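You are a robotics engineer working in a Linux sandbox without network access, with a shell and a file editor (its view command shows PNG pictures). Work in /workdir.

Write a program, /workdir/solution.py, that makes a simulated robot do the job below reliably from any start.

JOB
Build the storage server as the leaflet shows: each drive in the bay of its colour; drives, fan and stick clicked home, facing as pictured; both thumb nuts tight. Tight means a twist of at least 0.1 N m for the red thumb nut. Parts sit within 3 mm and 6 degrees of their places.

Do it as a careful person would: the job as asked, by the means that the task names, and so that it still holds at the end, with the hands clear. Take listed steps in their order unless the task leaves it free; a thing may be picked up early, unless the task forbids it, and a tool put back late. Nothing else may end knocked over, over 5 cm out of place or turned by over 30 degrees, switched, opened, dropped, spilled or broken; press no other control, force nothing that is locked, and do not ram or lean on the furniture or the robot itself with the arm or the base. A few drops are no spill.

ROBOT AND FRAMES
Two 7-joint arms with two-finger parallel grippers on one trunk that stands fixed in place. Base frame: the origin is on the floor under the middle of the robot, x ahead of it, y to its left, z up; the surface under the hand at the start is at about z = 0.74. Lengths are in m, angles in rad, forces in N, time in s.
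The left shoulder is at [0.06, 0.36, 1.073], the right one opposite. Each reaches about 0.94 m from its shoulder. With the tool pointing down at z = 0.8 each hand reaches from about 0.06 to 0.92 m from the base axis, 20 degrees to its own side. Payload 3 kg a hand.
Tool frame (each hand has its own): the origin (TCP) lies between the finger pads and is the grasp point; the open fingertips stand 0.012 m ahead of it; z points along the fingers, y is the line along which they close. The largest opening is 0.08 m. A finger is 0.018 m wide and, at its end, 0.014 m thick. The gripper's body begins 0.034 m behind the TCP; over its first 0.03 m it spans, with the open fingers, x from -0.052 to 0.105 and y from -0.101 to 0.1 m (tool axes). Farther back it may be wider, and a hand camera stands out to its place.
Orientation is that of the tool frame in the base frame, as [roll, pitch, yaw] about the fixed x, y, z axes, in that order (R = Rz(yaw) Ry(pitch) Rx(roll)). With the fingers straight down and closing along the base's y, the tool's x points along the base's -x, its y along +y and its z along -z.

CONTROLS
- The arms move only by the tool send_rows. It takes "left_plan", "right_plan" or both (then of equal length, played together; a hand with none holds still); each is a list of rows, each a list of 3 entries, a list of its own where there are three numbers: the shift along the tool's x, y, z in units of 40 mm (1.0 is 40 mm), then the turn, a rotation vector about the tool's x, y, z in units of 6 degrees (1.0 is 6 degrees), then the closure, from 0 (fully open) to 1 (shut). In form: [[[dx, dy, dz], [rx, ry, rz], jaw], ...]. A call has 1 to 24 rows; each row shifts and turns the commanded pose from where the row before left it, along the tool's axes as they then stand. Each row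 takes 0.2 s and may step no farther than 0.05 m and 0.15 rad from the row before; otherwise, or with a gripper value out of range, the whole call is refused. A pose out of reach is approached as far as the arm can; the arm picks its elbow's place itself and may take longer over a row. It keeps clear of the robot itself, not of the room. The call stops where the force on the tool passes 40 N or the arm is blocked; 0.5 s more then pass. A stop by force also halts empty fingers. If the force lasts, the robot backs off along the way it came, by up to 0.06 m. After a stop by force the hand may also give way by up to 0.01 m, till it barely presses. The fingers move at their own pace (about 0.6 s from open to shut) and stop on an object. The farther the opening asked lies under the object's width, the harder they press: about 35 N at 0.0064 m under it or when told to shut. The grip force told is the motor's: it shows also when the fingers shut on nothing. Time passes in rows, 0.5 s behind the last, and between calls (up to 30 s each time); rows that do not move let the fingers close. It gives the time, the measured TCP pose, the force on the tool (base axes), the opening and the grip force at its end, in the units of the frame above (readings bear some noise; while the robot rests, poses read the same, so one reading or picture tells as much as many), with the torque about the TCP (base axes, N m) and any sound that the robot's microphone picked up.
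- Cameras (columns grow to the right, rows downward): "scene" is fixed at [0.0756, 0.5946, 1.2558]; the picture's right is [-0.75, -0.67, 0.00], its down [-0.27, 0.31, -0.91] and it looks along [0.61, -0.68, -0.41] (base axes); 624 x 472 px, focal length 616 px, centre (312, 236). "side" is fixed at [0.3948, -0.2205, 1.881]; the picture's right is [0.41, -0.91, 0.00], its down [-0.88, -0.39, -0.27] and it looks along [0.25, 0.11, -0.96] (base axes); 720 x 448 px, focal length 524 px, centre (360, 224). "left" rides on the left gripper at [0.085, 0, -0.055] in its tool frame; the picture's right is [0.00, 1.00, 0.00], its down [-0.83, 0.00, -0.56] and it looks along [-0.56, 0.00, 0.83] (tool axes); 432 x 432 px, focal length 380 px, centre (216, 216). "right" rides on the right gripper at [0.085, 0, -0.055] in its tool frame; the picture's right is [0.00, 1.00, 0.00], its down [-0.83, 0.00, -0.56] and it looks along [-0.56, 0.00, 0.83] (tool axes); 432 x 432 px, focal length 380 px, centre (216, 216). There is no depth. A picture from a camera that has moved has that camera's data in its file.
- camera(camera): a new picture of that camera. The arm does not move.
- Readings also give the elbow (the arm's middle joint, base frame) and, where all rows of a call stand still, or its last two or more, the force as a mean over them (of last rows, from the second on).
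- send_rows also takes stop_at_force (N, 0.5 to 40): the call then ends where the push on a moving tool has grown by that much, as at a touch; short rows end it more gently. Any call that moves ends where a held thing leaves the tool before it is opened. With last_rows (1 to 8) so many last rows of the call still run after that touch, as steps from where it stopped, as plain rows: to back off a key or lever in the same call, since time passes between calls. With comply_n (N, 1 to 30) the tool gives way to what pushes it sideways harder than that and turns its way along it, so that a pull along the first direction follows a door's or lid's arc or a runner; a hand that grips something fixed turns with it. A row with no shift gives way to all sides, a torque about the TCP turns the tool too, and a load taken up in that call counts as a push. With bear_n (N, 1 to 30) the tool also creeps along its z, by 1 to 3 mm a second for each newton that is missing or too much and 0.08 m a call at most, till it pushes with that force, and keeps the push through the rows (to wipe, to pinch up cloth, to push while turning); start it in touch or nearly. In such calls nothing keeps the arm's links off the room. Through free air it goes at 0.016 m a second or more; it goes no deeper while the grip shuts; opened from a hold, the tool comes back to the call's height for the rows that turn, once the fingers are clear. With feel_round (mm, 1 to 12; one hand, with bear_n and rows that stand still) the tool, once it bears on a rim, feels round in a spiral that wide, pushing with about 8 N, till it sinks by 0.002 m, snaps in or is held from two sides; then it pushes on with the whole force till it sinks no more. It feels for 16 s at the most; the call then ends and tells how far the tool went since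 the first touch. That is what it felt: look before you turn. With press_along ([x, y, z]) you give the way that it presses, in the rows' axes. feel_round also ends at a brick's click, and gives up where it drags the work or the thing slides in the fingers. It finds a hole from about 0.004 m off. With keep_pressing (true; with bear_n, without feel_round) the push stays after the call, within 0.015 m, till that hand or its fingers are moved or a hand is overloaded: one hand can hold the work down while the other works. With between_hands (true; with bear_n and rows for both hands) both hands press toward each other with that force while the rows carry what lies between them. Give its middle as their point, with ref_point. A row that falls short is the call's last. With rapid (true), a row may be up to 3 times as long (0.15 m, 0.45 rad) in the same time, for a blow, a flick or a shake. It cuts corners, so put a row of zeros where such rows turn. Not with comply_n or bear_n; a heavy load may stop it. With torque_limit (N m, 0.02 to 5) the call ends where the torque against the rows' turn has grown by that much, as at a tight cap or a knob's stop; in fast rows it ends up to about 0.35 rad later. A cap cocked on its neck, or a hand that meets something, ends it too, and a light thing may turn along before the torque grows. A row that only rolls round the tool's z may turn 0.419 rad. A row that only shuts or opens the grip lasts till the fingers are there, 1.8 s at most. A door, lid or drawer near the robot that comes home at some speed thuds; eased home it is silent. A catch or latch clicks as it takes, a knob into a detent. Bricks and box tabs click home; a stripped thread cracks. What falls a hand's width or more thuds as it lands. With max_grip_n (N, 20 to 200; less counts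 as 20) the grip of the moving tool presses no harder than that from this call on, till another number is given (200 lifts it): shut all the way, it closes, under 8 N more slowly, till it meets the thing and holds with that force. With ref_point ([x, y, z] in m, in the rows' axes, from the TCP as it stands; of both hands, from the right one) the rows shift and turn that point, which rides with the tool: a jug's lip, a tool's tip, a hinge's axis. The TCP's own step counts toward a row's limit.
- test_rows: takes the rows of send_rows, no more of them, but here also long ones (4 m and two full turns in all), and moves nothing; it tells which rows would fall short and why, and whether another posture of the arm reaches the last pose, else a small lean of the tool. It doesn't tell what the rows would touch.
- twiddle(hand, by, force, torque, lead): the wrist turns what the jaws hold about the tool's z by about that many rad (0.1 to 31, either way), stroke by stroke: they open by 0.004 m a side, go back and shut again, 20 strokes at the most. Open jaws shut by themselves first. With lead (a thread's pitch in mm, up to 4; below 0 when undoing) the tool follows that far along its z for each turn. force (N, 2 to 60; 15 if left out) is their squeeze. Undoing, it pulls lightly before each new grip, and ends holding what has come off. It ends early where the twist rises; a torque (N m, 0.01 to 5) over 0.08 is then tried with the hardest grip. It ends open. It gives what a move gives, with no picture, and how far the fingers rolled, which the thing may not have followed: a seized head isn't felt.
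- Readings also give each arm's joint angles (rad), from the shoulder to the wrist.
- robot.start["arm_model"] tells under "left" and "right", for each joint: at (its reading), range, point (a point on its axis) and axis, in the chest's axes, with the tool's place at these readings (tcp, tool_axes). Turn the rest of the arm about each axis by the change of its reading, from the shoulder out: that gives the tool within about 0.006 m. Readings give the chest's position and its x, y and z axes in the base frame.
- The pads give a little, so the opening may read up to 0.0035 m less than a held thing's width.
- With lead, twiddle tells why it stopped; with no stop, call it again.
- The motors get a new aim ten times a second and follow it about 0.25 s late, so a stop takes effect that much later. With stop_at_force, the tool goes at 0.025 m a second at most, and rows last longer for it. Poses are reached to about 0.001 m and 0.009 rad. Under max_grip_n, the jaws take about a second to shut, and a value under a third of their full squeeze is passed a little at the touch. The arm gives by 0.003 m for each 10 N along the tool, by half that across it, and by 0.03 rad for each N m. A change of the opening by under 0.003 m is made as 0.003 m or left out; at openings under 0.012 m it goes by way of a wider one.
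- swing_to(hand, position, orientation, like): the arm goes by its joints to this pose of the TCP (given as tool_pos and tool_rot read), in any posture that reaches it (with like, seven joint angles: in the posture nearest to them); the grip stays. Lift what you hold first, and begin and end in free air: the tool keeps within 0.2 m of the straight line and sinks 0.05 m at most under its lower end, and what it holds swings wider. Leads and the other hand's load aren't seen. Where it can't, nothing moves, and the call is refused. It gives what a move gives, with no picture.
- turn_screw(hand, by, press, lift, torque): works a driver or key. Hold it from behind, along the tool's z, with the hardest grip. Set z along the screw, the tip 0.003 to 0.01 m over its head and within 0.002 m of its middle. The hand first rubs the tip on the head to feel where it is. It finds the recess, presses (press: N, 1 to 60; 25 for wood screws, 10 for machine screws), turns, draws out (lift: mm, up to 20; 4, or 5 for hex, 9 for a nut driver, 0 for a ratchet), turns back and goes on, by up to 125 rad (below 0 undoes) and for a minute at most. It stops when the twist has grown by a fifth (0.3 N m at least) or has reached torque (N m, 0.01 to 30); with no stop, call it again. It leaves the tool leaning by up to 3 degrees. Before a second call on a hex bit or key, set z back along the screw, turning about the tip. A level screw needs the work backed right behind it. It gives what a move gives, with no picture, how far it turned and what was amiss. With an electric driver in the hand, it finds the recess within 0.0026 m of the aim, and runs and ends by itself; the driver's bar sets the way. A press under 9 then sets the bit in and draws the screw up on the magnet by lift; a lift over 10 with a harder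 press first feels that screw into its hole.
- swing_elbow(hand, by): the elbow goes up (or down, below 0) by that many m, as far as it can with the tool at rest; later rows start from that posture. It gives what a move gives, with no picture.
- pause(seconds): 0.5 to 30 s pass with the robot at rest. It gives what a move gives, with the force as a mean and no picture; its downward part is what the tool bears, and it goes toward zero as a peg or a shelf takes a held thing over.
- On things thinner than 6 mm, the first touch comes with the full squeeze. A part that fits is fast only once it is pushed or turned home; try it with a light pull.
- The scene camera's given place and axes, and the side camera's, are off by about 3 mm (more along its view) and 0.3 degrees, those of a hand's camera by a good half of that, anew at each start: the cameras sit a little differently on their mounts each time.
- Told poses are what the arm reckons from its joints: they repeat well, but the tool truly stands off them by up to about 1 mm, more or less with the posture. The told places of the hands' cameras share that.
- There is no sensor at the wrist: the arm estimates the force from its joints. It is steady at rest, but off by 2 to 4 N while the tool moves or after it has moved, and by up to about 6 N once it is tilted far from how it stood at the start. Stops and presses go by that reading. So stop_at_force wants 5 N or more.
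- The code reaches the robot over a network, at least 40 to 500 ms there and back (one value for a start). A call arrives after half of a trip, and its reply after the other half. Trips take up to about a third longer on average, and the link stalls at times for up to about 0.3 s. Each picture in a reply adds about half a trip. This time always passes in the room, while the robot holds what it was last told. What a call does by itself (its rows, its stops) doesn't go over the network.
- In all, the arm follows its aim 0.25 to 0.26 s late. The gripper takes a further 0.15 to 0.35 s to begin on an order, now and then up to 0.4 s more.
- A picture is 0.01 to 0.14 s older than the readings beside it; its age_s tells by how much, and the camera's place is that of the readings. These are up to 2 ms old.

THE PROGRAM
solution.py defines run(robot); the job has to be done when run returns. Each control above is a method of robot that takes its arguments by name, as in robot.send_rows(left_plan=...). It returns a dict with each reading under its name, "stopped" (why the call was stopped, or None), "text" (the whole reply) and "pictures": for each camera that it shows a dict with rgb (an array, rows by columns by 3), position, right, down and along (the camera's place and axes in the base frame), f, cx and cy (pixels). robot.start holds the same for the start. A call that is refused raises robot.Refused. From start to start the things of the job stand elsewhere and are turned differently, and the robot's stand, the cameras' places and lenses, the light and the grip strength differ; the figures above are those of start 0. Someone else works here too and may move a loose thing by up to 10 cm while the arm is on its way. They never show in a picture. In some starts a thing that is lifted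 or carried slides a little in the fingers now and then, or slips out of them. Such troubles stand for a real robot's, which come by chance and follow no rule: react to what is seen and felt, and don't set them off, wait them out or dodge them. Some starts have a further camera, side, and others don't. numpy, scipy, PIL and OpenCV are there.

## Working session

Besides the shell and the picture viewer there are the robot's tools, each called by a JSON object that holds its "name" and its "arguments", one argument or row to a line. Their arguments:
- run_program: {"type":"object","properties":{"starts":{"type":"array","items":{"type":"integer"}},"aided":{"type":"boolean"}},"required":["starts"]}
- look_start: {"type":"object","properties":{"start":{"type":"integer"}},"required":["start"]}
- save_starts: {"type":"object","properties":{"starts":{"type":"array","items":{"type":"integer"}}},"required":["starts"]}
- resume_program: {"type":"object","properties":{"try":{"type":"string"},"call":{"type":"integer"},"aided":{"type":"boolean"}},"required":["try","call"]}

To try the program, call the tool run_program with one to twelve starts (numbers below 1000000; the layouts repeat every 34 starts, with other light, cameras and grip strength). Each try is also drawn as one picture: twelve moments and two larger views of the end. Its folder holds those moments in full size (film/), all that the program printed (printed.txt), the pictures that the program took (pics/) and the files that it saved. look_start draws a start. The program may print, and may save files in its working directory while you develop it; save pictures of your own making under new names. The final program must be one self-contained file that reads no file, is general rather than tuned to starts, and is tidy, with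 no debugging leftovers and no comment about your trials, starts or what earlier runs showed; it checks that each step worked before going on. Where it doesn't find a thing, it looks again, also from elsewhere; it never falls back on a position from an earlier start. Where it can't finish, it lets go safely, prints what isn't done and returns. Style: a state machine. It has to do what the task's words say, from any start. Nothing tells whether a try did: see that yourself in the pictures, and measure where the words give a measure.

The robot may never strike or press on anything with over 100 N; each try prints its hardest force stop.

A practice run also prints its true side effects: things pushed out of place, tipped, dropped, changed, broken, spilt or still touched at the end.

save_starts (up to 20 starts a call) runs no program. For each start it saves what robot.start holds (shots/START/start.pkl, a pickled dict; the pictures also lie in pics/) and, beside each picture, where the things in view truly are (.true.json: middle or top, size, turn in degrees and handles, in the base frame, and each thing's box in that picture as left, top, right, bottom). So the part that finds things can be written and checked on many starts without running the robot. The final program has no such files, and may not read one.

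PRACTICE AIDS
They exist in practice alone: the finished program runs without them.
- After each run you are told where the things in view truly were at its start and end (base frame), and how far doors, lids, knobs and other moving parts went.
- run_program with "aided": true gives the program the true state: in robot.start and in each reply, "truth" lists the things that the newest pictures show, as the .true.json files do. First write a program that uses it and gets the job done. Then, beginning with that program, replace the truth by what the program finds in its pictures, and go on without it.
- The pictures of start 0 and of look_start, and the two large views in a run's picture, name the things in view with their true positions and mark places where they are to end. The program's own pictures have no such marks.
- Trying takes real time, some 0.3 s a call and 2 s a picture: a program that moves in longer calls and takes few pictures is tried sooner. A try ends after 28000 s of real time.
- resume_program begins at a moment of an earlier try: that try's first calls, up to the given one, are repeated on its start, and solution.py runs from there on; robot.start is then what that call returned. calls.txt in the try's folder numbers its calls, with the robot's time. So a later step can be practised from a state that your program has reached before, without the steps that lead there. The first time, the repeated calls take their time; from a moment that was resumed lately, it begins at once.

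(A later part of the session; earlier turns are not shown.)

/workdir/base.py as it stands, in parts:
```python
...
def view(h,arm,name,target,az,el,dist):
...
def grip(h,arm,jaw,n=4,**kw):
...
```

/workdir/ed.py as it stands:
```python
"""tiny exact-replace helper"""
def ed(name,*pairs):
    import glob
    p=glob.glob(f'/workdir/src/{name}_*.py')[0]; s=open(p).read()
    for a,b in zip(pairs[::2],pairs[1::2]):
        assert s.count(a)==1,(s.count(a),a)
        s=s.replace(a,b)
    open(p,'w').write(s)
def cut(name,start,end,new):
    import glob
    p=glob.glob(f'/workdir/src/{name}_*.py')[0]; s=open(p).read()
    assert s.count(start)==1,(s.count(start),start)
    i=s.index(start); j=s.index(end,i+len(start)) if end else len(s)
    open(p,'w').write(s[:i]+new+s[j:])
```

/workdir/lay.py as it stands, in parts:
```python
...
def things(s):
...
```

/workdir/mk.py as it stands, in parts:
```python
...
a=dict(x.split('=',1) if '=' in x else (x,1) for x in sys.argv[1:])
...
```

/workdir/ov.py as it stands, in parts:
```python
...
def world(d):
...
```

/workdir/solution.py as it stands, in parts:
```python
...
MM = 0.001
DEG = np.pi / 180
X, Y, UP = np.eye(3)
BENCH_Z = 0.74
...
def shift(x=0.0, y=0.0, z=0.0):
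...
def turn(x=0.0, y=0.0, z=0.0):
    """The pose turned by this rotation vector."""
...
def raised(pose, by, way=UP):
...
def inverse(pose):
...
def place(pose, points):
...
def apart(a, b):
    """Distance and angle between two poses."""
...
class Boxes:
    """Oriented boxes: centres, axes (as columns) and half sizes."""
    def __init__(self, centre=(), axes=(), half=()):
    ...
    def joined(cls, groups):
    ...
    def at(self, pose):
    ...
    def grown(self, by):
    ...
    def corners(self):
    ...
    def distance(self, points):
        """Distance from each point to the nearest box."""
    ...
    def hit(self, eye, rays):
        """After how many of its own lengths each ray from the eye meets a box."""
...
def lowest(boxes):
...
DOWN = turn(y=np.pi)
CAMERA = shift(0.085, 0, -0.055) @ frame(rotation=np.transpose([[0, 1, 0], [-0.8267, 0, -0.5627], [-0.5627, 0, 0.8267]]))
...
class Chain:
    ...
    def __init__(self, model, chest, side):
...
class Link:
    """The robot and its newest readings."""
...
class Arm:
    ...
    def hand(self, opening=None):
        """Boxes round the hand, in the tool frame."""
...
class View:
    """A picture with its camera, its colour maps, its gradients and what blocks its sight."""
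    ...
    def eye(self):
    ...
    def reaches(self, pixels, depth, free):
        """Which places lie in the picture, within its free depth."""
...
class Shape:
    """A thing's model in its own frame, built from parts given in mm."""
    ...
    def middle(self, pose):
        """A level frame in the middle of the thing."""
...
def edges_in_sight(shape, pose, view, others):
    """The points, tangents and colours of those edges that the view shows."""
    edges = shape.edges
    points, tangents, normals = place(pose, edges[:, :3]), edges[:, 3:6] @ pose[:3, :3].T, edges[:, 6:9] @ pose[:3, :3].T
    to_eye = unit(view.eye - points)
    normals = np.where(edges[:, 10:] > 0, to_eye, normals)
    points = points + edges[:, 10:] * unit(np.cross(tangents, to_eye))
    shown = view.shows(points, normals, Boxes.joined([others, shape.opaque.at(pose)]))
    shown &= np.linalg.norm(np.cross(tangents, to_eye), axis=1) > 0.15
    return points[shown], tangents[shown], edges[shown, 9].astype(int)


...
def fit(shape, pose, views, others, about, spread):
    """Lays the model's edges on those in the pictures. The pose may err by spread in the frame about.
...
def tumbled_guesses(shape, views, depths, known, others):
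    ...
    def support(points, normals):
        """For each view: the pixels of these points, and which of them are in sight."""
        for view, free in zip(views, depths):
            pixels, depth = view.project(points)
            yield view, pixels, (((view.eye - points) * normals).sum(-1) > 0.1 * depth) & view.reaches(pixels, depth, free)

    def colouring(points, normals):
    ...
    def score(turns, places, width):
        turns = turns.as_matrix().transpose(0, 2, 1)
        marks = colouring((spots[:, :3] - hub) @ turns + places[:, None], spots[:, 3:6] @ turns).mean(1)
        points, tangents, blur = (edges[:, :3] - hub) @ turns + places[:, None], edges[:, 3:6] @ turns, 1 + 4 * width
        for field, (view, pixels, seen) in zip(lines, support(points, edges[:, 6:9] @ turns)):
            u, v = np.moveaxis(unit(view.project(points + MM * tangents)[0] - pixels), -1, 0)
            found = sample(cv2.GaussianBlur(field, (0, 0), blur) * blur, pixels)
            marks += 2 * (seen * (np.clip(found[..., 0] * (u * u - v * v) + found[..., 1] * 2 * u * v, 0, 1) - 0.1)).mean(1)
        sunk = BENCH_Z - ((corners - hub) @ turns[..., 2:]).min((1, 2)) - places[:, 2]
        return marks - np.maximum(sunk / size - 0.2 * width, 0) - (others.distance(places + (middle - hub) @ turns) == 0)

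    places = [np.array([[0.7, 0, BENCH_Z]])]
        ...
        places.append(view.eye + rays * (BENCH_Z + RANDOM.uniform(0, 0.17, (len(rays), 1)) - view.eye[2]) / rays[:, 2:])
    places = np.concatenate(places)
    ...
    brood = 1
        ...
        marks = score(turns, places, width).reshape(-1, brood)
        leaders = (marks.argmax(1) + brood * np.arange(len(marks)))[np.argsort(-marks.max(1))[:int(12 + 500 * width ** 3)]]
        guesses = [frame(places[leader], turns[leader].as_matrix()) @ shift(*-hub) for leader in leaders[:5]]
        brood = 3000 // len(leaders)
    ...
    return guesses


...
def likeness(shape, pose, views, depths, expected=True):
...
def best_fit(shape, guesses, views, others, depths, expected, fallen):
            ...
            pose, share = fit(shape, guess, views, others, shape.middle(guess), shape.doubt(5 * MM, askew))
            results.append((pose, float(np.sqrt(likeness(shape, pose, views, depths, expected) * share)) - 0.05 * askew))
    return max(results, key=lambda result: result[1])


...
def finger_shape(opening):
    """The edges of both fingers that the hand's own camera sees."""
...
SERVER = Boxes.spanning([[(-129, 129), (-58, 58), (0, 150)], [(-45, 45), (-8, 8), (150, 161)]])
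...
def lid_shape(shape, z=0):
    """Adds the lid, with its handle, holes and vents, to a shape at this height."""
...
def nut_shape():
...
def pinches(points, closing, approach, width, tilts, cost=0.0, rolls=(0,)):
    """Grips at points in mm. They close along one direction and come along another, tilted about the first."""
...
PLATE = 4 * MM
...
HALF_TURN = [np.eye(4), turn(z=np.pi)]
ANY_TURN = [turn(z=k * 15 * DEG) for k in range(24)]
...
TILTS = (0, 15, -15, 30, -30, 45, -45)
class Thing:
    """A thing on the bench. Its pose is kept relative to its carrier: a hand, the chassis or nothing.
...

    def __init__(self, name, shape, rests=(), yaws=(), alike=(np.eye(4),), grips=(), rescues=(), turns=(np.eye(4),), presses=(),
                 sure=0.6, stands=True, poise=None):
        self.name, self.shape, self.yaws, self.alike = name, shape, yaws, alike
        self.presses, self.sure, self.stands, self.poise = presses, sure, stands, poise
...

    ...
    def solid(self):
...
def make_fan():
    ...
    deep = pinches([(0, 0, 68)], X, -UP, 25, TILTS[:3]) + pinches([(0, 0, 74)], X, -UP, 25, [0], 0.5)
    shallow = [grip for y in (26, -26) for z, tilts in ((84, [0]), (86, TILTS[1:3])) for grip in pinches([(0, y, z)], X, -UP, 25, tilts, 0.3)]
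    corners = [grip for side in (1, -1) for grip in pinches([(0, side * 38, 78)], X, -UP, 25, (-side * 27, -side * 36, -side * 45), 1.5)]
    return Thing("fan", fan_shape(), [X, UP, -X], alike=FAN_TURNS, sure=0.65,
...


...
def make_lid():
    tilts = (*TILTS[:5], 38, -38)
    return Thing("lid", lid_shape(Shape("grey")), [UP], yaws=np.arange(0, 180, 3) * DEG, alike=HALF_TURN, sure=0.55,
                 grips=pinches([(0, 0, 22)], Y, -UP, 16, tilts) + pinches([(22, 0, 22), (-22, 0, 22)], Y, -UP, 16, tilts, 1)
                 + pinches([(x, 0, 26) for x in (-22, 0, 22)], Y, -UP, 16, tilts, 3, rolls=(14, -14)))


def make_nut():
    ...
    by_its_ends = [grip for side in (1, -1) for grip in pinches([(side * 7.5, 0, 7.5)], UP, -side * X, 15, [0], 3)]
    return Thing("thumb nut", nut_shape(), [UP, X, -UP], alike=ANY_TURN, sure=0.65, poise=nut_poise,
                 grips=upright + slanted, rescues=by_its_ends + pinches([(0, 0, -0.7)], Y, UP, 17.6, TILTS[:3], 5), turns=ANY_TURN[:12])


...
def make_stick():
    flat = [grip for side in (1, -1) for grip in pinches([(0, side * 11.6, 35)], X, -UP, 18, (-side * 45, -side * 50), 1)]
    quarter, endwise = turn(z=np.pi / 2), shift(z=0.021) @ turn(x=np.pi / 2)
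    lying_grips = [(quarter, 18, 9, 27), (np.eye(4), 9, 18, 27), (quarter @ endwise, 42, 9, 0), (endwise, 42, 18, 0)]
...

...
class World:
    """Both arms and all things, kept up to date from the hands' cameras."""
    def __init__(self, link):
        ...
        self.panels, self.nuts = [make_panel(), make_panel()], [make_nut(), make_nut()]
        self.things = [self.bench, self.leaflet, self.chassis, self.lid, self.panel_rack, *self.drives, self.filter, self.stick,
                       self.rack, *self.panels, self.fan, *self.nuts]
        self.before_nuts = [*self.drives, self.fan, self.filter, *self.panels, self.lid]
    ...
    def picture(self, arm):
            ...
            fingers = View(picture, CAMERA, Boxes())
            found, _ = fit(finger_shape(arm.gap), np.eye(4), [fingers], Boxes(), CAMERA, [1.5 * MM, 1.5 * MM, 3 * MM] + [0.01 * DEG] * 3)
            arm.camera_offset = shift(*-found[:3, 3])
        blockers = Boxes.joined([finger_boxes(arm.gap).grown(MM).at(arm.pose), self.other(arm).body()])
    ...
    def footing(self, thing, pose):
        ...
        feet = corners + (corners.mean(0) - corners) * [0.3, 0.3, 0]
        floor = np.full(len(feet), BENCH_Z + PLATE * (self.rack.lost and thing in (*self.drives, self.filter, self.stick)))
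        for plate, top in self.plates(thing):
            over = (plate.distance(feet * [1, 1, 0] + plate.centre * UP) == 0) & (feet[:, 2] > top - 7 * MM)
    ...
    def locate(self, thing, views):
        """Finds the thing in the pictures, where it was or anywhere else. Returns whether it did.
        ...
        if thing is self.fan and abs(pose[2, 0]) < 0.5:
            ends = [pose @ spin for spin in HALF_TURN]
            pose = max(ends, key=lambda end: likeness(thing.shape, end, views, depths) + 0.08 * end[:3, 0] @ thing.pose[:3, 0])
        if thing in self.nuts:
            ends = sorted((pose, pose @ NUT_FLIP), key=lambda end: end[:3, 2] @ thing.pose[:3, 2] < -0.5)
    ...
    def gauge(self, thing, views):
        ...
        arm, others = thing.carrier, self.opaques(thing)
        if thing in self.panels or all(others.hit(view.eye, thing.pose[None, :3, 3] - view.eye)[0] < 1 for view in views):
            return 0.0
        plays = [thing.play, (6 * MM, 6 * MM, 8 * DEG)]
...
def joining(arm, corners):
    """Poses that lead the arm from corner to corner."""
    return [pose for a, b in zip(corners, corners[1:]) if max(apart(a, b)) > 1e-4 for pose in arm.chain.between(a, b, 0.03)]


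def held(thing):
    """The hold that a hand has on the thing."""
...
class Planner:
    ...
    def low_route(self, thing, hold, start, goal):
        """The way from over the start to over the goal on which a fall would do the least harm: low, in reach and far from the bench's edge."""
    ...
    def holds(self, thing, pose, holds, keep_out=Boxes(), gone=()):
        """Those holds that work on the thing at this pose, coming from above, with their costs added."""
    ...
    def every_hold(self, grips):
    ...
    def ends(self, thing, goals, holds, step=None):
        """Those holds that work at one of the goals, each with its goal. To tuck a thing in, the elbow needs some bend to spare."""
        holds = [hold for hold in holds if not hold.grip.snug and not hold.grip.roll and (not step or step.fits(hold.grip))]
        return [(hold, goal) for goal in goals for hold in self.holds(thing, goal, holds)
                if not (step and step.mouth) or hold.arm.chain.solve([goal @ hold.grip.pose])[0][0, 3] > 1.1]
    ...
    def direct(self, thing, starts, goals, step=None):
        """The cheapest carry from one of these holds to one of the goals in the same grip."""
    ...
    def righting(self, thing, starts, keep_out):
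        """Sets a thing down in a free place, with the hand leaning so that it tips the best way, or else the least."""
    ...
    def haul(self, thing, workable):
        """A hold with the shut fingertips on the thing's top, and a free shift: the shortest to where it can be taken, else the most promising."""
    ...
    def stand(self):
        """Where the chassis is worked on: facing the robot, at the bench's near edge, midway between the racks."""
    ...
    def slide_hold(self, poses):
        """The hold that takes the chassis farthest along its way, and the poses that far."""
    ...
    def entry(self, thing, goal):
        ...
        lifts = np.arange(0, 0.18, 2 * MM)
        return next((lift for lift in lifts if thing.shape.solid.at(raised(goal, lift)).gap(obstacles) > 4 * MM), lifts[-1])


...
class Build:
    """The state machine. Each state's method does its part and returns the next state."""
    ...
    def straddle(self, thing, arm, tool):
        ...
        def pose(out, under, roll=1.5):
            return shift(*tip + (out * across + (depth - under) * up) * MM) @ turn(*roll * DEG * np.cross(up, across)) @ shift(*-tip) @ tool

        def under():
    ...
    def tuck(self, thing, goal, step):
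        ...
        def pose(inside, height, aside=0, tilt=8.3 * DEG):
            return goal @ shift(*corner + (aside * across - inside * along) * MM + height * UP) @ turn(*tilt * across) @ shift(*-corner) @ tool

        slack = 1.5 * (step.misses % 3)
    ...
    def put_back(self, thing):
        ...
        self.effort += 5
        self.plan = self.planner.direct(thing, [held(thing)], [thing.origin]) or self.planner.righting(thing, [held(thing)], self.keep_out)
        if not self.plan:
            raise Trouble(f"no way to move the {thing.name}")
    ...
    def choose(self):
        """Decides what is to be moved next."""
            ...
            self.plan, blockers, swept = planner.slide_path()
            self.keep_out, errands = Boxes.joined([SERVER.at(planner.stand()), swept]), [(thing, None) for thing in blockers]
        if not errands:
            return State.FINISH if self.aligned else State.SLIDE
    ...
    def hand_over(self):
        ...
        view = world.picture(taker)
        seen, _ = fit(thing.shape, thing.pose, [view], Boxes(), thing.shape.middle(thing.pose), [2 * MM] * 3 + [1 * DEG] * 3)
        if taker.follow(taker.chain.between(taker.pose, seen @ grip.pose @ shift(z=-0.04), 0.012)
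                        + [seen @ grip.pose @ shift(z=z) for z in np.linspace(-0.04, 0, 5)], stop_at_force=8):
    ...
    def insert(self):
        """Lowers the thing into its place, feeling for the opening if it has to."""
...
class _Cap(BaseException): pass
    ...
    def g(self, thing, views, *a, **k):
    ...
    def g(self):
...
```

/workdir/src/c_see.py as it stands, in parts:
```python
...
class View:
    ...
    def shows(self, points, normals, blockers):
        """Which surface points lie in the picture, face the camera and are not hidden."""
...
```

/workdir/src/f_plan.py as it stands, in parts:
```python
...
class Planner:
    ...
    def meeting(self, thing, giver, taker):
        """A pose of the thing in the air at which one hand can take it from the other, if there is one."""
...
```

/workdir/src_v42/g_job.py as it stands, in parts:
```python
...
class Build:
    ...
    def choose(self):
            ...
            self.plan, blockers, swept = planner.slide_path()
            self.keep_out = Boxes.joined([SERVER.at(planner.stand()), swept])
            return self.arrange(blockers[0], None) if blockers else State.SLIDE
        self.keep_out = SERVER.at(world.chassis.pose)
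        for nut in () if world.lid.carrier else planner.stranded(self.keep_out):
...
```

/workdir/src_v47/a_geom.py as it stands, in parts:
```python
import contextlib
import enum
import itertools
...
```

```bash
cd /workdir; sed -n '/def holds/,/def grasps/p;/def righting/,/def free_spots/p' src/f_plan.py; grep -n "cramped\|far = " src/f_plan.py
```

```text
    def holds(self, thing, pose, holds, keep_out=Boxes(), gone=()):
        """Those holds that work on the thing at this pose, coming from above, with their costs added."""
        obstacles, usable = Boxes.joined([self.world.solids(thing, *gone), keep_out]), []
        for arm in self.world.arms:
            own = [hold for hold in holds if hold.arm is arm and (pose @ hold.grip.approach)[2, 2] < -0.6]
            if not own:
                continue
            tools, ups = [pose @ hold.grip.approach for hold in own], [hold.grip.way_out(pose) for hold in own]
            over = SAFE_Z - lowest(thing.shape.solid.at(pose))
            joints, strains = arm.chain.solve(tools + [raised(tool, over, up) for tool, up in zip(tools, ups)])
            wrists = arm.chain.wrist_gaps(joints[:len(own)], obstacles)
            for hold, tool, up, wrist, strain in zip(own, tools, ups, wrists, strains.reshape(2, -1).max(0) + 4 * np.exp(-wrists / 0.012)):
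                if np.isfinite(strain) and wrist > 0:
                    hand = arm.hand(hold.grip.release).at(tool)
                    gap = Boxes.joined(hand.at(shift(*out * up)) for out in (0, 0.02, 0.045, 0.07, 0.1, 0.13)).gap(obstacles)
                    if gap > (-1.5 if thing.fallen else 0.5) * MM:
                        usable.append(hold._replace(cost=hold.cost + strain + np.exp(-gap / (4 * MM)) + 3 * max(-tool[2, 0], 0)))
        return cheapest(usable)

    def every_hold(self, grips):
        return [Hold(grip.cost, arm, grip) for arm in self.world.arms for grip in grips]

    def grasps(self, thing, pose=None, keep_out=Boxes()):
    def righting(self, thing, starts, keep_out):
        """Sets a thing down in a free place, with the hand leaning so that it tips the best way, or else the least."""
        trials = [(start, turn(y=tilt * DEG) @ DOWN @ inverse(start.grip.pose)) for start in starts for tilt in (-27, -15, 0, 15, 27, 45, 51)]
        poise = thing.poise or (lambda pose: np.abs(pose[2, :3]).max())
        spots = list(itertools.islice(self.free_spots(thing, keep_out), 5))
        for start, pose in sorted(trials, key=lambda trial: 0.01 * trial[0].cost - poise(trial[1]))[:40]:
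            hand = start.arm.hand(start.grip.release).at(pose @ start.grip.pose)
            pose = shift(*-thing.shape.middle(pose)[:2, 3], BENCH_Z - min(lowest(thing.shape.solid.at(pose)), lowest(hand) - MM)) @ pose
            for spot in spots:
                carry = self.direct(thing, [start], [shift(*spot[:2]) @ turn(z=yaw * DEG) @ pose for yaw in range(0, 360, 30)])
                if carry:
                    return carry
        return None

    def unwedging(self, thing, starts, holds):
        """A snug grip can't let go by itself: the other hand takes the thing out with a deep grip, best on its top."""
        deep = [hold._replace(cost=hold.cost + hold.grip.pose[2, 2]) for hold in holds
                if not hold.grip.snug and not thing.shape.solid.clear_of(hold.grip.pose)]
        return self.handover(thing, starts, [(hold, None) for hold in deep])

    def haul(self, thing, workable):
        """A hold with the shut fingertips on the thing's top, and a free shift.

        The shift is the shortest to where the thing can be taken, or else the most promising."""
        world, solid = self.world, thing.solid
        if not thing.fallen and thing not in (world.fan, world.lid, *world.nuts):
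            return None
        x, y = thing.shape.middle(thing.pose)[:2, 3]
        top = inverse(thing.pose) @ shift(x, y, relief(solid, grid([x], [y]), 1).item())
        tips = [Grip(top @ turn(z=yaw * DEG) @ turn(y=tilt * DEG) @ shift(-9 * MM * np.sign(tilt), 0, FINGERTIP) @ DOWN, 0, abs(tilt) / 40,
                     along_fingers=True)
                for yaw in range(0, 360, 20) for tilt in (-24, -12, 0, 12, 22, 32, 42, 50)]
        tips = self.holds(thing, thing.pose, self.every_hold(tips))
        obstacles, solid = world.solids(thing, world.bench), solid.at(shift(z=0 if square(thing.pose) else 0.012))
        taller, options = solid.at(shift(z=0.01)), []
        for distance, angle in itertools.product(np.arange(0.04, 0.25, 0.04), np.arange(0, 360, 30) * DEG) if tips else ():
            way = distance * np.array([np.cos(angle), np.sin(angle), 0])
            goal = shift(*way) @ thing.pose
            swept = Boxes.joined(solid.at(shift(*way * part)) for part in np.linspace(0.2, 1, 9))
            edge = place(inverse(world.bench.pose), solid.at(shift(*way)).corners())
            on_bench = edge[..., 1].min() > 0 and np.abs(edge[..., 0]).max() < BENCH_HALF_WIDTH * MM
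            if on_bench and swept.gap(obstacles) > min(solid.gap(obstacles) - 2 * MM, 8 * MM):
                holds = self.holds(thing, goal, self.holds(thing, shift(*way / 2) @ thing.pose, tips))
                if holds and workable(self.grasps(thing, goal)):
                    return holds[0], way
                room = min(taller.at(shift(*way)).gap(obstacles), 0.05) - max(goal[0, 3] - 0.72, 0)
                options += [(room - 0.05 * distance, hold, way) for hold in holds[:1]]
        return max(options, key=lambda option: option[0])[1:] if options and thing.fallen else None

    def stranded(self, server):
        """The loose nuts that no hand could well reach past the finished server."""
        return [nut for nut in self.world.nuts if nut.carrier is None
                and not self.holds(nut, nut.pose, self.every_hold(nut.grips), server.grown(0.02), self.world.before_nuts)]

    def free_spots(self, thing, keep_out):
337:        far = np.maximum(spots[:, 0] - 0.72, 0)
338:        cramped = far + np.maximum(0.1 - place(inverse(world.bench.pose), spots)[:, 1], 0) + np.maximum(0.06 - keep_out.distance(spots) / 2, 0)
339:        spots = spots[np.argsort(way - 4 * np.minimum(room, 2 * margin) + 2 * far + 8 * thing.fallen * cramped)]
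```

```bash
cd /workdir; cat > tmp/tidy2.py <<'EOF'
from ed import *
ed('c',
'''    points, tangents, normals = place(pose, edges[:, :3]), edges[:, 3:6] @ pose[:3, :3].T, edges[:, 6:9] @ pose[:3, :3].T
''','''    points = place(pose, edges[:, :3])
    tangents, normals = edges[:, 3:6] @ pose[:3, :3].T, edges[:, 6:9] @ pose[:3, :3].T
''',
'''            yield view, pixels, (((view.eye - points) * normals).sum(-1) > 0.1 * depth) & view.reaches(pixels, depth, free)
''','''            facing = ((view.eye - points) * normals).sum(-1) > 0.1 * depth
            yield view, pixels, facing & view.reaches(pixels, depth, free)
''',
'''            marks += 2 * (seen * (np.clip(found[..., 0] * (u * u - v * v) + found[..., 1] * 2 * u * v, 0, 1) - 0.1)).mean(1)
''','''            in_line = np.clip(found[..., 0] * (u * u - v * v) + found[..., 1] * 2 * u * v, 0, 1)
            marks += 2 * (seen * (in_line - 0.1)).mean(1)
''',
'''        return marks - np.maximum(sunk / size - 0.2 * width, 0) - (others.distance(places + (middle - hub) @ turns) == 0)
''','''        inside_another = others.distance(places + (middle - hub) @ turns) == 0
        return marks - np.maximum(sunk / size - 0.2 * width, 0) - inside_another
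''',
'''        leaders = (marks.argmax(1) + brood * np.arange(len(marks)))[np.argsort(-marks.max(1))[:int(12 + 500 * width ** 3)]]
''','''        best_of_brood = marks.argmax(1) + brood * np.arange(len(marks))
        leaders = best_of_brood[np.argsort(-marks.max(1))[:int(12 + 500 * width ** 3)]]
''',
'''            results.append((pose, float(np.sqrt(likeness(shape, pose, views, depths, expected) * share)) - 0.05 * askew))
''','''            mark = float(np.sqrt(likeness(shape, pose, views, depths, expected) * share))
            results.append((pose, mark - 0.05 * askew))
''')
ed('e',
'''    def __init__(self, name, shape, rests=(), yaws=(), alike=(np.eye(4),), grips=(), rescues=(), turns=(np.eye(4),), presses=(),
                 sure=0.6, stands=True, poise=None):
''','''    def __init__(self, name, shape, rests=(), yaws=(), alike=(np.eye(4),), grips=(), rescues=(), turns=(np.eye(4),),
                 presses=(), sure=0.6, stands=True, poise=None):
''',
'''    shallow = [grip for y in (26, -26) for z, tilts in ((84, [0]), (86, TILTS[1:3])) for grip''',
'''    shallow = [grip for y in (26, -26) for z, tilts in ((84, [0]), (86, TILTS[1:3]))
               for grip''',
'''    return Thing("lid", lid_shape(Shape("grey")), [UP], yaws=np.arange(0, 180, 3) * DEG, alike=HALF_TURN, sure=0.55,
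                 grips=pinches([(0, 0, 22)], Y, -UP, 16, tilts) + pinches([(22, 0, 22), (-22, 0, 22)], Y, -UP, 16, tilts, 1)
                 + pinches([(x, 0, 26) for x in (-22, 0, 22)], Y, -UP, 16, tilts, 3, rolls=(14, -14)))
''','''    middle = pinches([(0, 0, 22)], Y, -UP, 16, tilts)
    aside = pinches([(22, 0, 22), (-22, 0, 22)], Y, -UP, 16, tilts, 1)
    rolled = pinches([(x, 0, 26) for x in (-22, 0, 22)], Y, -UP, 16, tilts, 3, rolls=(14, -14))
    return Thing("lid", lid_shape(Shape("grey")), [UP], yaws=np.arange(0, 180, 3) * DEG, alike=HALF_TURN, sure=0.55,
                 grips=middle + aside + rolled)
''',
'''    return Thing("thumb nut", nut_shape(), [UP, X, -UP], alike=ANY_TURN, sure=0.65, poise=nut_poise,
                 grips=upright + slanted, rescues=by_its_ends + pinches([(0, 0, -0.7)], Y, UP, 17.6, TILTS[:3], 5), turns=ANY_TURN[:12])
''','''    upside_down = pinches([(0, 0, -0.7)], Y, UP, 17.6, TILTS[:3], 5)
    return Thing("thumb nut", nut_shape(), [UP, X, -UP], alike=ANY_TURN, sure=0.65, poise=nut_poise,
                 grips=upright + slanted, rescues=by_its_ends + upside_down, turns=ANY_TURN[:12])
''',
'''    flat = [grip for side in (1, -1) for grip''','''    flat = [grip for side in (1, -1)
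            for grip''',
'''        self.things = [self.bench, self.leaflet, self.chassis, self.lid, self.panel_rack, *self.drives, self.filter, self.stick,
                       self.rack,''','''        self.things = [self.bench, self.leaflet, self.chassis, self.lid, self.panel_rack, *self.drives, self.filter,
                       self.stick, self.rack,''',
'''            found, _ = fit(finger_shape(arm.gap), np.eye(4), [fingers], Boxes(), CAMERA, [1.5 * MM, 1.5 * MM, 3 * MM] + [0.01 * DEG] * 3)
''','''            spread = [1.5 * MM, 1.5 * MM, 3 * MM] + [0.01 * DEG] * 3
            found, _ = fit(finger_shape(arm.gap), np.eye(4), [fingers], Boxes(), CAMERA, spread)
''',
'''        floor = np.full(len(feet), BENCH_Z + PLATE * (self.rack.lost and thing in (*self.drives, self.filter, self.stick)))
''','''        racked = self.rack.lost and thing in (*self.drives, self.filter, self.stick)
        floor = np.full(len(feet), BENCH_Z + PLATE * racked)
''',
'''            ends = [pose @ spin for spin in HALF_TURN]
            pose = max(ends, key=lambda end: likeness(thing.shape, end, views, depths) + 0.08 * end[:3, 0] @ thing.pose[:3, 0])
''','''            ends, facing = [pose @ spin for spin in HALF_TURN], thing.pose[:3, 0]
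            pose = max(ends, key=lambda end: likeness(thing.shape, end, views, depths) + 0.08 * end[:3, 0] @ facing)
''',
'''        if thing in self.panels or all(others.hit(view.eye, thing.pose[None, :3, 3] - view.eye)[0] < 1 for view in views):
''','''        hidden = all(others.hit(view.eye, thing.pose[None, :3, 3] - view.eye)[0] < 1 for view in views)
        if hidden or thing in self.panels:
''')
ed('f',
'''    return [pose for a, b in zip(corners, corners[1:]) if max(apart(a, b)) > 1e-4 for pose''','''    return [pose for a, b in zip(corners, corners[1:]) if max(apart(a, b)) > 1e-4
            for pose''',
'''            for hold, tool, up, wrist, strain in zip(own, tools, ups, wrists, strains.reshape(2, -1).max(0) + 4 * np.exp(-wrists / 0.012)):
''','''            strains = strains.reshape(2, -1).max(0) + 4 * np.exp(-wrists / 0.012)
            for hold, tool, up, wrist, strain in zip(own, tools, ups, wrists, strains):
''',
'''                    gap = Boxes.joined(hand.at(shift(*out * up)) for out in (0, 0.02, 0.045, 0.07, 0.1, 0.13)).gap(obstacles)
''','''                    way = Boxes.joined(hand.at(shift(*out * up)) for out in (0, 0.02, 0.045, 0.07, 0.1, 0.13))
                    gap = way.gap(obstacles)
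''',
'''                        usable.append(hold._replace(cost=hold.cost + strain + np.exp(-gap / (4 * MM)) + 3 * max(-tool[2, 0], 0)))
''','''                        cost = hold.cost + strain + np.exp(-gap / (4 * MM)) + 3 * max(-tool[2, 0], 0)
                        usable.append(hold._replace(cost=cost))
''',
'''        holds = [hold for hold in holds if not hold.grip.snug and not hold.grip.roll and (not step''','''        holds = [hold for hold in holds
                 if not hold.grip.snug and not hold.grip.roll and (not step''',
'''            pose = shift(*-thing.shape.middle(pose)[:2, 3], BENCH_Z - min(lowest(thing.shape.solid.at(pose)), lowest(hand) - MM)) @ pose
''','''            bottom = min(lowest(thing.shape.solid.at(pose)), lowest(hand) - MM)
            pose = shift(*-thing.shape.middle(pose)[:2, 3], BENCH_Z - bottom) @ pose
''',
'''                carry = self.direct(thing, [start], [shift(*spot[:2]) @ turn(z=yaw * DEG) @ pose for yaw in range(0, 360, 30)])
''','''                goals = [shift(*spot[:2]) @ turn(z=yaw * DEG) @ pose for yaw in range(0, 360, 30)]
                carry = self.direct(thing, [start], goals)
''',
''' @ DOWN, 0, abs(tilt) / 40,
                     along_fingers=True)
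''',''' @ DOWN,
                     0, abs(tilt) / 40, along_fingers=True)
''',
'''        tips = self.holds(thing, thing.pose, self.every_hold(tips))
''','''        tips = self.holds(thing, thing.pose, self.every_hold(tips))
        if not tips:
            return None
''',"np.arange(0, 360, 30) * DEG) if tips else ():","np.arange(0, 360, 30) * DEG):",
'''        return [nut for nut in self.world.nuts if nut.carrier is None
                and not self.holds(nut, nut.pose, self.every_hold(nut.grips), server.grown(0.02), self.world.before_nuts)]
''','''        server, gone = server.grown(0.02), self.world.before_nuts
        return [nut for nut in self.world.nuts
                if nut.carrier is None and not self.holds(nut, nut.pose, self.every_hold(nut.grips), server, gone)]
''',
'''        cramped = far + np.maximum(0.1 - place(inverse(world.bench.pose), spots)[:, 1], 0) + np.maximum(0.06 - keep_out.distance(spots) / 2, 0)
''','''        near_edge = np.maximum(0.1 - place(inverse(world.bench.pose), spots)[:, 1], 0)
        cramped = far + near_edge + np.maximum(0.06 - keep_out.distance(spots) / 2, 0)
''',
'''        return next((lift for lift in lifts if thing.shape.solid.at(raised(goal, lift)).gap(obstacles) > 4 * MM), lifts[-1])
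''','''        clear = (lift for lift in lifts if thing.shape.solid.at(raised(goal, lift)).gap(obstacles) > 4 * MM)
        return next(clear, lifts[-1])
''')
ed('g',
'''            return shift(*tip + (out * across + (depth - under) * up) * MM) @ turn(*roll * DEG * np.cross(up, across)) @ shift(*-tip) @ tool
''','''            point = tip + (out * across + (depth - under) * up) * MM
            return shift(*point) @ turn(*roll * DEG * np.cross(up, across)) @ shift(*-tip) @ tool
''',
'''            return goal @ shift(*corner + (aside * across - inside * along) * MM + height * UP) @ turn(*tilt * across) @ shift(*-corner) @ tool
''','''            point = corner + (aside * across - inside * along) * MM + height * UP
            return goal @ shift(*point) @ turn(*tilt * across) @ shift(*-corner) @ tool
''',
'''        self.plan = self.planner.direct(thing, [held(thing)], [thing.origin]) or self.planner.righting(thing, [held(thing)], self.keep_out)
''','''        planner, starts = self.planner, [held(thing)]
        self.plan = planner.direct(thing, starts, [thing.origin]) or planner.righting(thing, starts, self.keep_out)
''',
'''            self.keep_out, errands = Boxes.joined([SERVER.at(planner.stand()), swept]), [(thing, None) for thing in blockers]
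''','''            self.keep_out = Boxes.joined([SERVER.at(planner.stand()), swept])
            errands = [(thing, None) for thing in blockers]
''',
'''        seen, _ = fit(thing.shape, thing.pose, [view], Boxes(), thing.shape.middle(thing.pose), [2 * MM] * 3 + [1 * DEG] * 3)
''','''        spread = [2 * MM] * 3 + [1 * DEG] * 3
        seen, _ = fit(thing.shape, thing.pose, [view], Boxes(), thing.shape.middle(thing.pose), spread)
''')
EOF
PYTHONPATH=$PYTHONPATH:. python tmp/tidy2.py && python wrap.py left write; awk 'length>120' src/[a-g]*.py | wc -l
cat > lint.py <<'EOF'
"""undefined and unused names in solution.py"""
import ast,builtins,symtable,collections,re
src=open('solution.py').read(); tree=ast.parse(src)
top=symtable.symtable(src,'s','exec'); G={s.get_name() for s in top.get_symbols() if s.is_assigned() or s.is_imported()}
used=collections.Counter(n.id for n in ast.walk(tree) if isinstance(n,ast.Name) and isinstance(n.ctx,ast.Load))
attrs=collections.Counter(n.attr for n in ast.walk(tree) if isinstance(n,ast.Attribute) and isinstance(n.ctx,ast.Load))
print('unused globals',[g for g in G if not used[g]])
def walk(t):
    for s in t.get_symbols():
        n=s.get_name()
        if s.is_global() and s.is_referenced() and n not in G and not hasattr(builtins,n): print('undefined',t.get_name(),n)
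        if t.get_type()=='function' and s.is_local() and n in G: print('shadows',t.get_name(),t.get_lineno(),n)
    for c in t.get_children(): walk(c)
walk(top)
for f in ast.walk(tree):
    if isinstance(f,ast.FunctionDef):
        st={n.id for n in ast.walk(f) if isinstance(n,ast.Name) and isinstance(n.ctx,ast.Store)}|{a.arg for a in f.args.args}
        ld={n.id for n in ast.walk(f) if isinstance(n,ast.Name) and isinstance(n.ctx,ast.Load)}
        if st-ld-{'_','self','cls'}: print('unused local',f.name,st-ld-{'_','self'})
    if isinstance(f,ast.ClassDef):
        for m in f.body:
            if isinstance(m,ast.FunctionDef) and not attrs[m.name] and not m.name.startswith('__') and f.name!='Build': print('unused method',f.name,m.name)
            if isinstance(m,ast.FunctionDef) and f.name=='Build' and not attrs[m.name] and not re.search(r'\b'+m.name.upper()+r'\b',src) and m.name!='__init__': print('unused method',m.name)
stored={n.attr for n in ast.walk(tree) if isinstance(n,ast.Attribute) and isinstance(n.ctx,ast.Store)}
print('attrs never read',[a for a in stored if not attrs[a]])
EOF
python mk.py final; python lint.py
```

```text
0
2476 lines
unused globals ['run']
shadows genexpr 552 k
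shadows genexpr 1522 k
unused local meeting {'thing'}
attrs never read []
```

```bash
cd /workdir; sed -n '1,90p' src/f_plan.py; sed -n '/def meeting/,/def best_carry/p' src/f_plan.py
```

```text
# ---------------------------------------------------------------- planning

SAFE_Z = BENCH_Z + 0.175
LIFT = 12 * MM
Hold = namedtuple("Hold", "cost arm grip")
Route = namedtuple("Route", "cost poses")
Carry = namedtuple("Carry", "cost first second meeting goal final", defaults=[False])


def above(pose, boxes, height=SAFE_Z):
    """The pose, lifted until the boxes that ride with it are above this height."""
    return raised(pose, max(height - lowest(boxes.at(pose)), 0))


def joining(arm, corners):
    """Poses that lead the arm from corner to corner."""
    return [pose for a, b in zip(corners, corners[1:]) if max(apart(a, b)) > 1e-4
            for pose in arm.chain.between(a, b, 0.03)]


def held(thing):
    """The hold that a hand has on the thing."""
    return Hold(0.0, thing.carrier, Grip(inverse(thing.local), thing.carrier.width))


def cheapest(choices):
    return sorted(choices, key=lambda choice: choice.cost)


def grid(xs, ys):
    return np.stack([*np.meshgrid(xs, ys, indexing="ij"), np.zeros((len(xs), len(ys)))], -1)


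def relief(boxes, points, side):
    """The heights of the boxes' tops (side 1) or undersides (side -1) over a grid on the floor."""
    eye = points.mean((0, 1)) + 200 * side * UP
    return eye[2] * (1 - boxes.hit(eye, points.reshape(-1, 3) - eye)).reshape(points.shape[:2])


def cheapest_walk(points, tolls, first, last):
    """The cheapest walk from cell to cell through a stack of grids, as its cost and the points on it."""
    steps = np.array([step for step in itertools.product((0, 1), (-1, 0, 1), (-1, 0, 1)) if any(step)])
    shape, points, tolls = tolls.shape, points.reshape(tolls.size, -1), tolls.ravel()
    neighbours = np.argwhere(np.ones(shape))[:, None] + steps
    inside = ((neighbours >= 0) & (neighbours < shape)).all(2)
    i, j = np.nonzero(inside)[0], np.ravel_multi_index(neighbours[inside].T, shape)
    lengths = np.linalg.norm(points[i] - points[j], axis=1) + 0.1 * MM
    first, last = (np.ravel_multi_index(cell, shape) for cell in (first, last))
    costs, before = dijkstra(csr_matrix((lengths * (tolls[i] + tolls[j]), (i, j))),
                             indices=first, return_predecessors=True)
    walk = [last]
    while walk[-1] != first:
        walk.append(before[walk[-1]])
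    return costs[last], points[walk[::-1]]


class Planner:
    """Chooses hands, grips, places and paths that are in reach and touch nothing."""

    def __init__(self, world):
        self.world = world
        self.meetings = {}

    def riding(self, arm):
        """Boxes round the hand and its load, in the tool frame."""
        load = self.world.load(arm)
        return Boxes.joined([arm.hand(), *([load.shape.solid.at(load.local)] if load else [])])

    def room(self, arm, poses):
        """The least gap that the arm leaves on its way through these poses; below 0 if it can't go there."""
        joints, strain = arm.chain.solve(poses)
        if not np.isfinite(strain).all():
            return -1.0
        world, riding = self.world, self.riding(arm)
        obstacles = Boxes.joined([world.solids(world.load(arm)), world.other(arm).body()])
        return min(Boxes.joined([riding.at(pose), links]).gap(obstacles)
                   for pose, links in zip(poses, arm.chain.links(joints)))

    def route(self, arm, goal):
        """Poses that lead to the goal over the tops of the things, if there is a way."""
        riding, routes = self.riding(arm), []
        for height, pull in ((0, 0), (0.04, 0), (0.04, 0.08), (0.12, 0.08), (0.12, 0.2)):
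            ends = [above(end, riding, SAFE_Z + height) for end in (arm.pose, goal)]
            ends = [shift(*pull * unit((arm.chain.points[0] - end[:3, 3]) * [1, 1, 0])) @ end for end in ends]
            poses = joining(arm, [arm.pose, *ends, goal]) or [goal]
            routes.append((self.room(arm, poses), poses))
            if routes[-1][0] > 15 * MM:
                break
    def meeting(self, thing, giver, taker):
        """A pose of the thing in the air at which one hand can take it from the other, if there is one."""
        a, b = giver.grip.pose, taker.grip.pose
        if not -0.9 < a[:3, 2] @ b[:3, 2] < 0.7:
            return None
        taking = Boxes.joined(taker.arm.hand(taker.grip.width + 12 * MM).at(b @ shift(z=-back))
                              for back in (0, 0.03, 0.06))
        if taking.gap(giver.arm.hand(giver.grip.release).at(a)) < 4 * MM:
            return None
        down, across = unit(a[:3, 2] + b[:3, 2]), unit(a[:3, 2] - b[:3, 2]) * giver.arm.chain.sign
        level = frame(rotation=[np.cross(down, across), across, -down]) @ shift(*-(a[:3, 3] + b[:3, 3]) / 2)
        poses = [shift(x, 0, SAFE_Z + 0.13) @ turn(z=yaw * DEG) @ turn(y=pitch * DEG) @ level
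                 for x in (0.5, 0.59, 0.68) for yaw in (0, 25, -25) for pitch in (0, -20, 20)]
        (joints_a, strain_a), (joints_b, strain_b) = (hold.arm.chain.solve([pose @ hold.grip.pose for pose in poses])
                                                      for hold in (giver, taker))
        strain = strain_a + strain_b + 4 * np.maximum(0.6 - np.minimum(joints_a, joints_b)[:, 5], 0)
        best = np.argmin(strain + 10 * (strain > 1.5) - 3 * np.array(poses)[:, 0, 3])
        if strain[best] < 1.5:
            if giver.arm.chain.links(joints_a[[best]])[0].gap(taker.arm.chain.links(joints_b[[best]])[0]) > 0.03:
                return poses[best]
        return None

    def ends(self, thing, goals, holds, step=None):
        """Those holds that work at one of the goals, each with its goal.

        To tuck a thing in, the elbow needs some bend to spare."""
        holds = [hold for hold in holds
                 if not hold.grip.snug and not hold.grip.roll and (not step or step.fits(hold.grip))]
        return [(hold, goal) for goal in goals for hold in self.holds(thing, goal, holds)
                if not (step and step.mouth) or hold.arm.chain.solve([goal @ hold.grip.pose])[0][0, 3] > 1.1]

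    def handover(self, thing, givers, ends):
        """The cheapest carry from one of the givers to one of the ends by way of the other hand."""
        pairs = [Carry(giver.cost + taker.cost + 1, giver, taker, None, goal)
                 for giver in givers for taker, goal in ends if giver.arm is not taker.arm]
        for carry in cheapest(pairs):
            key = carry.first.arm, carry.first.grip, carry.second.grip
            if key not in self.meetings:
                self.meetings[key] = self.meeting(thing, carry.first, carry.second)
            if self.meetings[key] is not None:
                return carry._replace(meeting=self.meetings[key])
        return None

    def direct(self, thing, starts, goals, step=None):
        """The cheapest carry from one of these holds to one of the goals in the same grip."""
        aligned = {Grip(start.grip.pose, start.grip.width): start for start in starts}
        ends = self.ends(thing, goals, [start._replace(grip=grip) for grip, start in aligned.items()], step)
        carries = [Carry(hold.cost + 0.3 * hold.arm.chain.turning(thing.pose @ hold.grip.pose, goal @ hold.grip.pose),
                         aligned[hold.grip], None, None, goal) for hold, goal in ends]
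        return next(iter(cheapest(carries)), None)

    def best_carry(self, thing, starts, goals, step, keep_out):
```

```bash
cd /workdir; python - <<'EOF'
from ed import *
ed('f',"def meeting(self, thing, giver, taker):","def meeting(self, giver, taker):","self.meeting(thing, carry.first, carry.second)","self.meeting(carry.first, carry.second)",
   '''"""A pose of the thing in the air at which one hand can take it from the other, if there is one."""''','''"""A pose of a thing in the air at which one hand can take it from the other, if there is one."""''')
ed('a',"import contextlib\n",'''"""Builds the storage server as its leaflet shows.

The hands' cameras find each part by fitting a model of it to the pictures. A planner picks the hand, the grip and
the path. A state machine (Build) takes one part after the other to its place, makes it fast and checks that it is."""

import contextlib
''')
EOF
cat rs.py; sed -n 1,30p ov.py
```

```text
"""restore a Build offline from sNNN.pkl"""
from dev import *
from ov import getview
class R:
    class Refused(Exception): pass
def restore(run,n,start=0):
    s=load(glob.glob(f'runs/{run}*/s{n:03d}.pkl')[0]); r=R(); r.start=s.get('readings') or load(f'shots/{start}/start.pkl')
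    b=Build(r); w=b.world
    for th,(local,lost,car) in zip(w.things,s['things']):
        th.gripped,th.local,th.lost,th.carrier=local,local,lost,{None:None,'chassis':w.chassis,'left':w.arms[0],'right':w.arms[1]}[car]
    for th,f in zip(w.things,s.get('fallen',())): th.fallen,th.origin=f
    for x,d in zip(b.steps,s['done']): x.done=d
    for a,(o,op,wd) in zip(w.arms,s['arms']): a.camera_offset,a.opening,a.width=o,op,wd
    b.aligned=s['aligned']; b.thing=None if s['thing'] is None else w.things[s['thing']]
    return b
def P(T): return f"({T[0,3]*1000:.1f},{T[1,3]*1000:.1f},{(T[2,3]-BENCH_Z)*1000:.1f} h{heading(T)/DEG:.1f} l{np.arccos(np.clip(abs(T[2,2]),0,1))/DEG:.1f})"
"""ov.py RUN N[,N..] name [scale] : overlay of the believed pose after that picture"""
from dev import *
def getview(run,n):
    d=load(f'runs/{run}/v{int(n):03d}.pkl'); v=View(d['pic'],d['camera'],Boxes(*d['blockers'])); v.rgb=d['pic']['rgb']; v.d=d; return v
class _R:
    class Refused(Exception): pass
def world(d):
    r=_R(); r.start=load('shots/0/start.pkl'); w=World(Link(r))
    for t,(n,p,l) in zip(w.things,d['things']): t.local,t.lost=p,l
    return w
if __name__=='__main__':
    ims=[]
    for n in sys.argv[2].split(','):
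        v=getview(sys.argv[1],n); w=world(v.d)
        names=sys.argv[3].split(',') if len(sys.argv)>3 else []
        items=[(t.shape,t.pose) for t in w.things if not t.lost and any(k in t.name for k in names)]
        ims.append(overlay(v,items,float(sys.argv[4]) if len(sys.argv)>4 else 2))
    mont(ims,min(len(ims),int(sys.argv[5]) if len(sys.argv)>5 else 2),"tmp/a.png")
```

```bash
cd /workdir; python mk.py final; cat src_v47/[a-y]_*.py > tmp/old_sol.py; cp solution.py tmp/new_sol.py; cat > tmp/difft.py <<'EOF'
import sys,glob,pickle,numpy as np,importlib,time
sys.path.insert(0,'tmp')
M=[importlib.import_module(n) for n in ('old_sol','new_sol')]
load=lambda f: pickle.load(open(f,'rb'))
class R:
    class Refused(Exception): pass
def restore(m,f):
    s=load(f); r=R(); r.start=s['readings']; b=m.Build(r); w=b.world
    for th,(local,lost,car) in zip(w.things,s['things']):
        th.local,th.lost,th.carrier=local,lost,{None:None,'chassis':w.chassis,'left':w.arms[0],'right':w.arms[1]}[car]
    for th,x in zip(w.things,s['fallen']): th.fallen,th.origin=x
    for x,d in zip(b.steps,s['done']): x.done=d
    for a,(o,op,wd) in zip(w.arms,s['arms']): a.camera_offset,a.opening,a.width=o,op,wd
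    b.aligned=s['aligned']; b.thing=None if s['thing'] is None else w.things[s['thing']]
    if b.thing is not None: b.step=next((x for x in b.steps if not x.done and b.thing in x.things),None)
    return b
def flat(x):
    if x is None: return [0]
    if isinstance(x,(tuple,list)): return [v for y in x for v in flat(y)]
    if hasattr(x,'side'): return [len(x.side)]
    if hasattr(x,'approach'): return flat(x.approach)
    return list(np.ravel(np.array(x,float)))
def same(a,b): a,b=flat(a),flat(b); return len(a)==len(b) and np.allclose(a,b,atol=1e-7)
if sys.argv[1]=='plan':
    fs=sorted(glob.glob('runs/054_start1140/s*.pkl')+glob.glob('runs/054_start1144/s*.pkl'))
    fs=[f for k,f in enumerate(fs) if k%4==0 or any(x[0] for x in load(f)['fallen'])][:16]
    for f in fs:
        out=[]
        for m in M:
            b=restore(m,f)
            try:
                s=b.choose(); extra=b.planner.slide_hold(b.plan) if s.name=='SLIDE' else None
                if s.name=='PICK':
                    c=b.plan; extra=[c.goal is not None and not c.second and b.planner.low_route(b.thing,c.first,b.thing.pose@c.first.grip.pose,c.goal@c.first.grip.pose),b.planner.righting(b.thing,[c.first],b.keep_out)]
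                out.append((s.name,[b.plan,extra]))
            except m.Trouble as e: out.append((str(e),None))
        print(f,out[0][0],out[0][0]==out[1][0] and same(out[0][1],out[1][1]),flush=True)
    out=[]
    for m in M:
        b=restore(m,fs[0]); out.append(b.planner.haul(b.world.fan,lambda s:s))
    print('haul',out[0] is not None,same(*out))
else:
    run='054_start1140'; vs=[load(f) for f in sorted(glob.glob(f'runs/{run}/v*.pkl'))[:4]]; out=[]
    for m in M:
        r=R(); r.start=load(sorted(glob.glob(f'runs/{run}/s*.pkl'))[0])['readings']; w=m.World(m.Link(r))
        views=[m.View(d['pic'],d['camera'],m.Boxes(*d['blockers'])) for d in vs]
        found=[w.locate(t,views) for t in w.things]
        w.fan.fallen=True; found.append(w.locate(w.fan,views))
        out.append([found,[t.pose for t in w.things],[[g.approach,g.cost] for t in w.things for g in t.grips+t.rescues]])
    print(out[0][0],[same(a,b) for a,b in zip(*out)])
EOF
(timeout 550 python tmp/difft.py plan > tmp/d1.txt 2>&1 &) ; timeout 550 python tmp/difft.py see; sleep 100; cat tmp/d1.txt
```

```text
2481 lines
[True, True, True, True, True, True, True, True, True, True, True, True, True, True, True, True, True, True] [True, True, True]
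runs/054_start1140/s013.pkl PICK True
runs/054_start1140/s087.pkl SLIDE True
runs/054_start1140/s158.pkl PICK True
runs/054_start1140/s204.pkl SURVEY True
runs/054_start1140/s231.pkl SURVEY True
runs/054_start1140/s242.pkl PICK True
runs/054_start1140/s247.pkl SURVEY True
runs/054_start1140/s261.pkl PICK True
runs/054_start1140/s265.pkl PICK True
runs/054_start1140/s282.pkl PICK True
runs/054_start1140/s304.pkl CARRY True
runs/054_start1140/s314.pkl PICK True
runs/054_start1140/s411.pkl PICK True
runs/054_start1140/s439.pkl SURVEY True
runs/054_start1140/s452.pkl PICK True
runs/054_start1140/s458.pkl PICK True
haul True True
```

```bash
cd /workdir; cp -r src src_v48; python mk.py final; cp solution.py final_v48.py; grep -n -i "pickle\|open(\|truth\|debug\|start [0-9]" solution.py
```

```text
2481 lines
```

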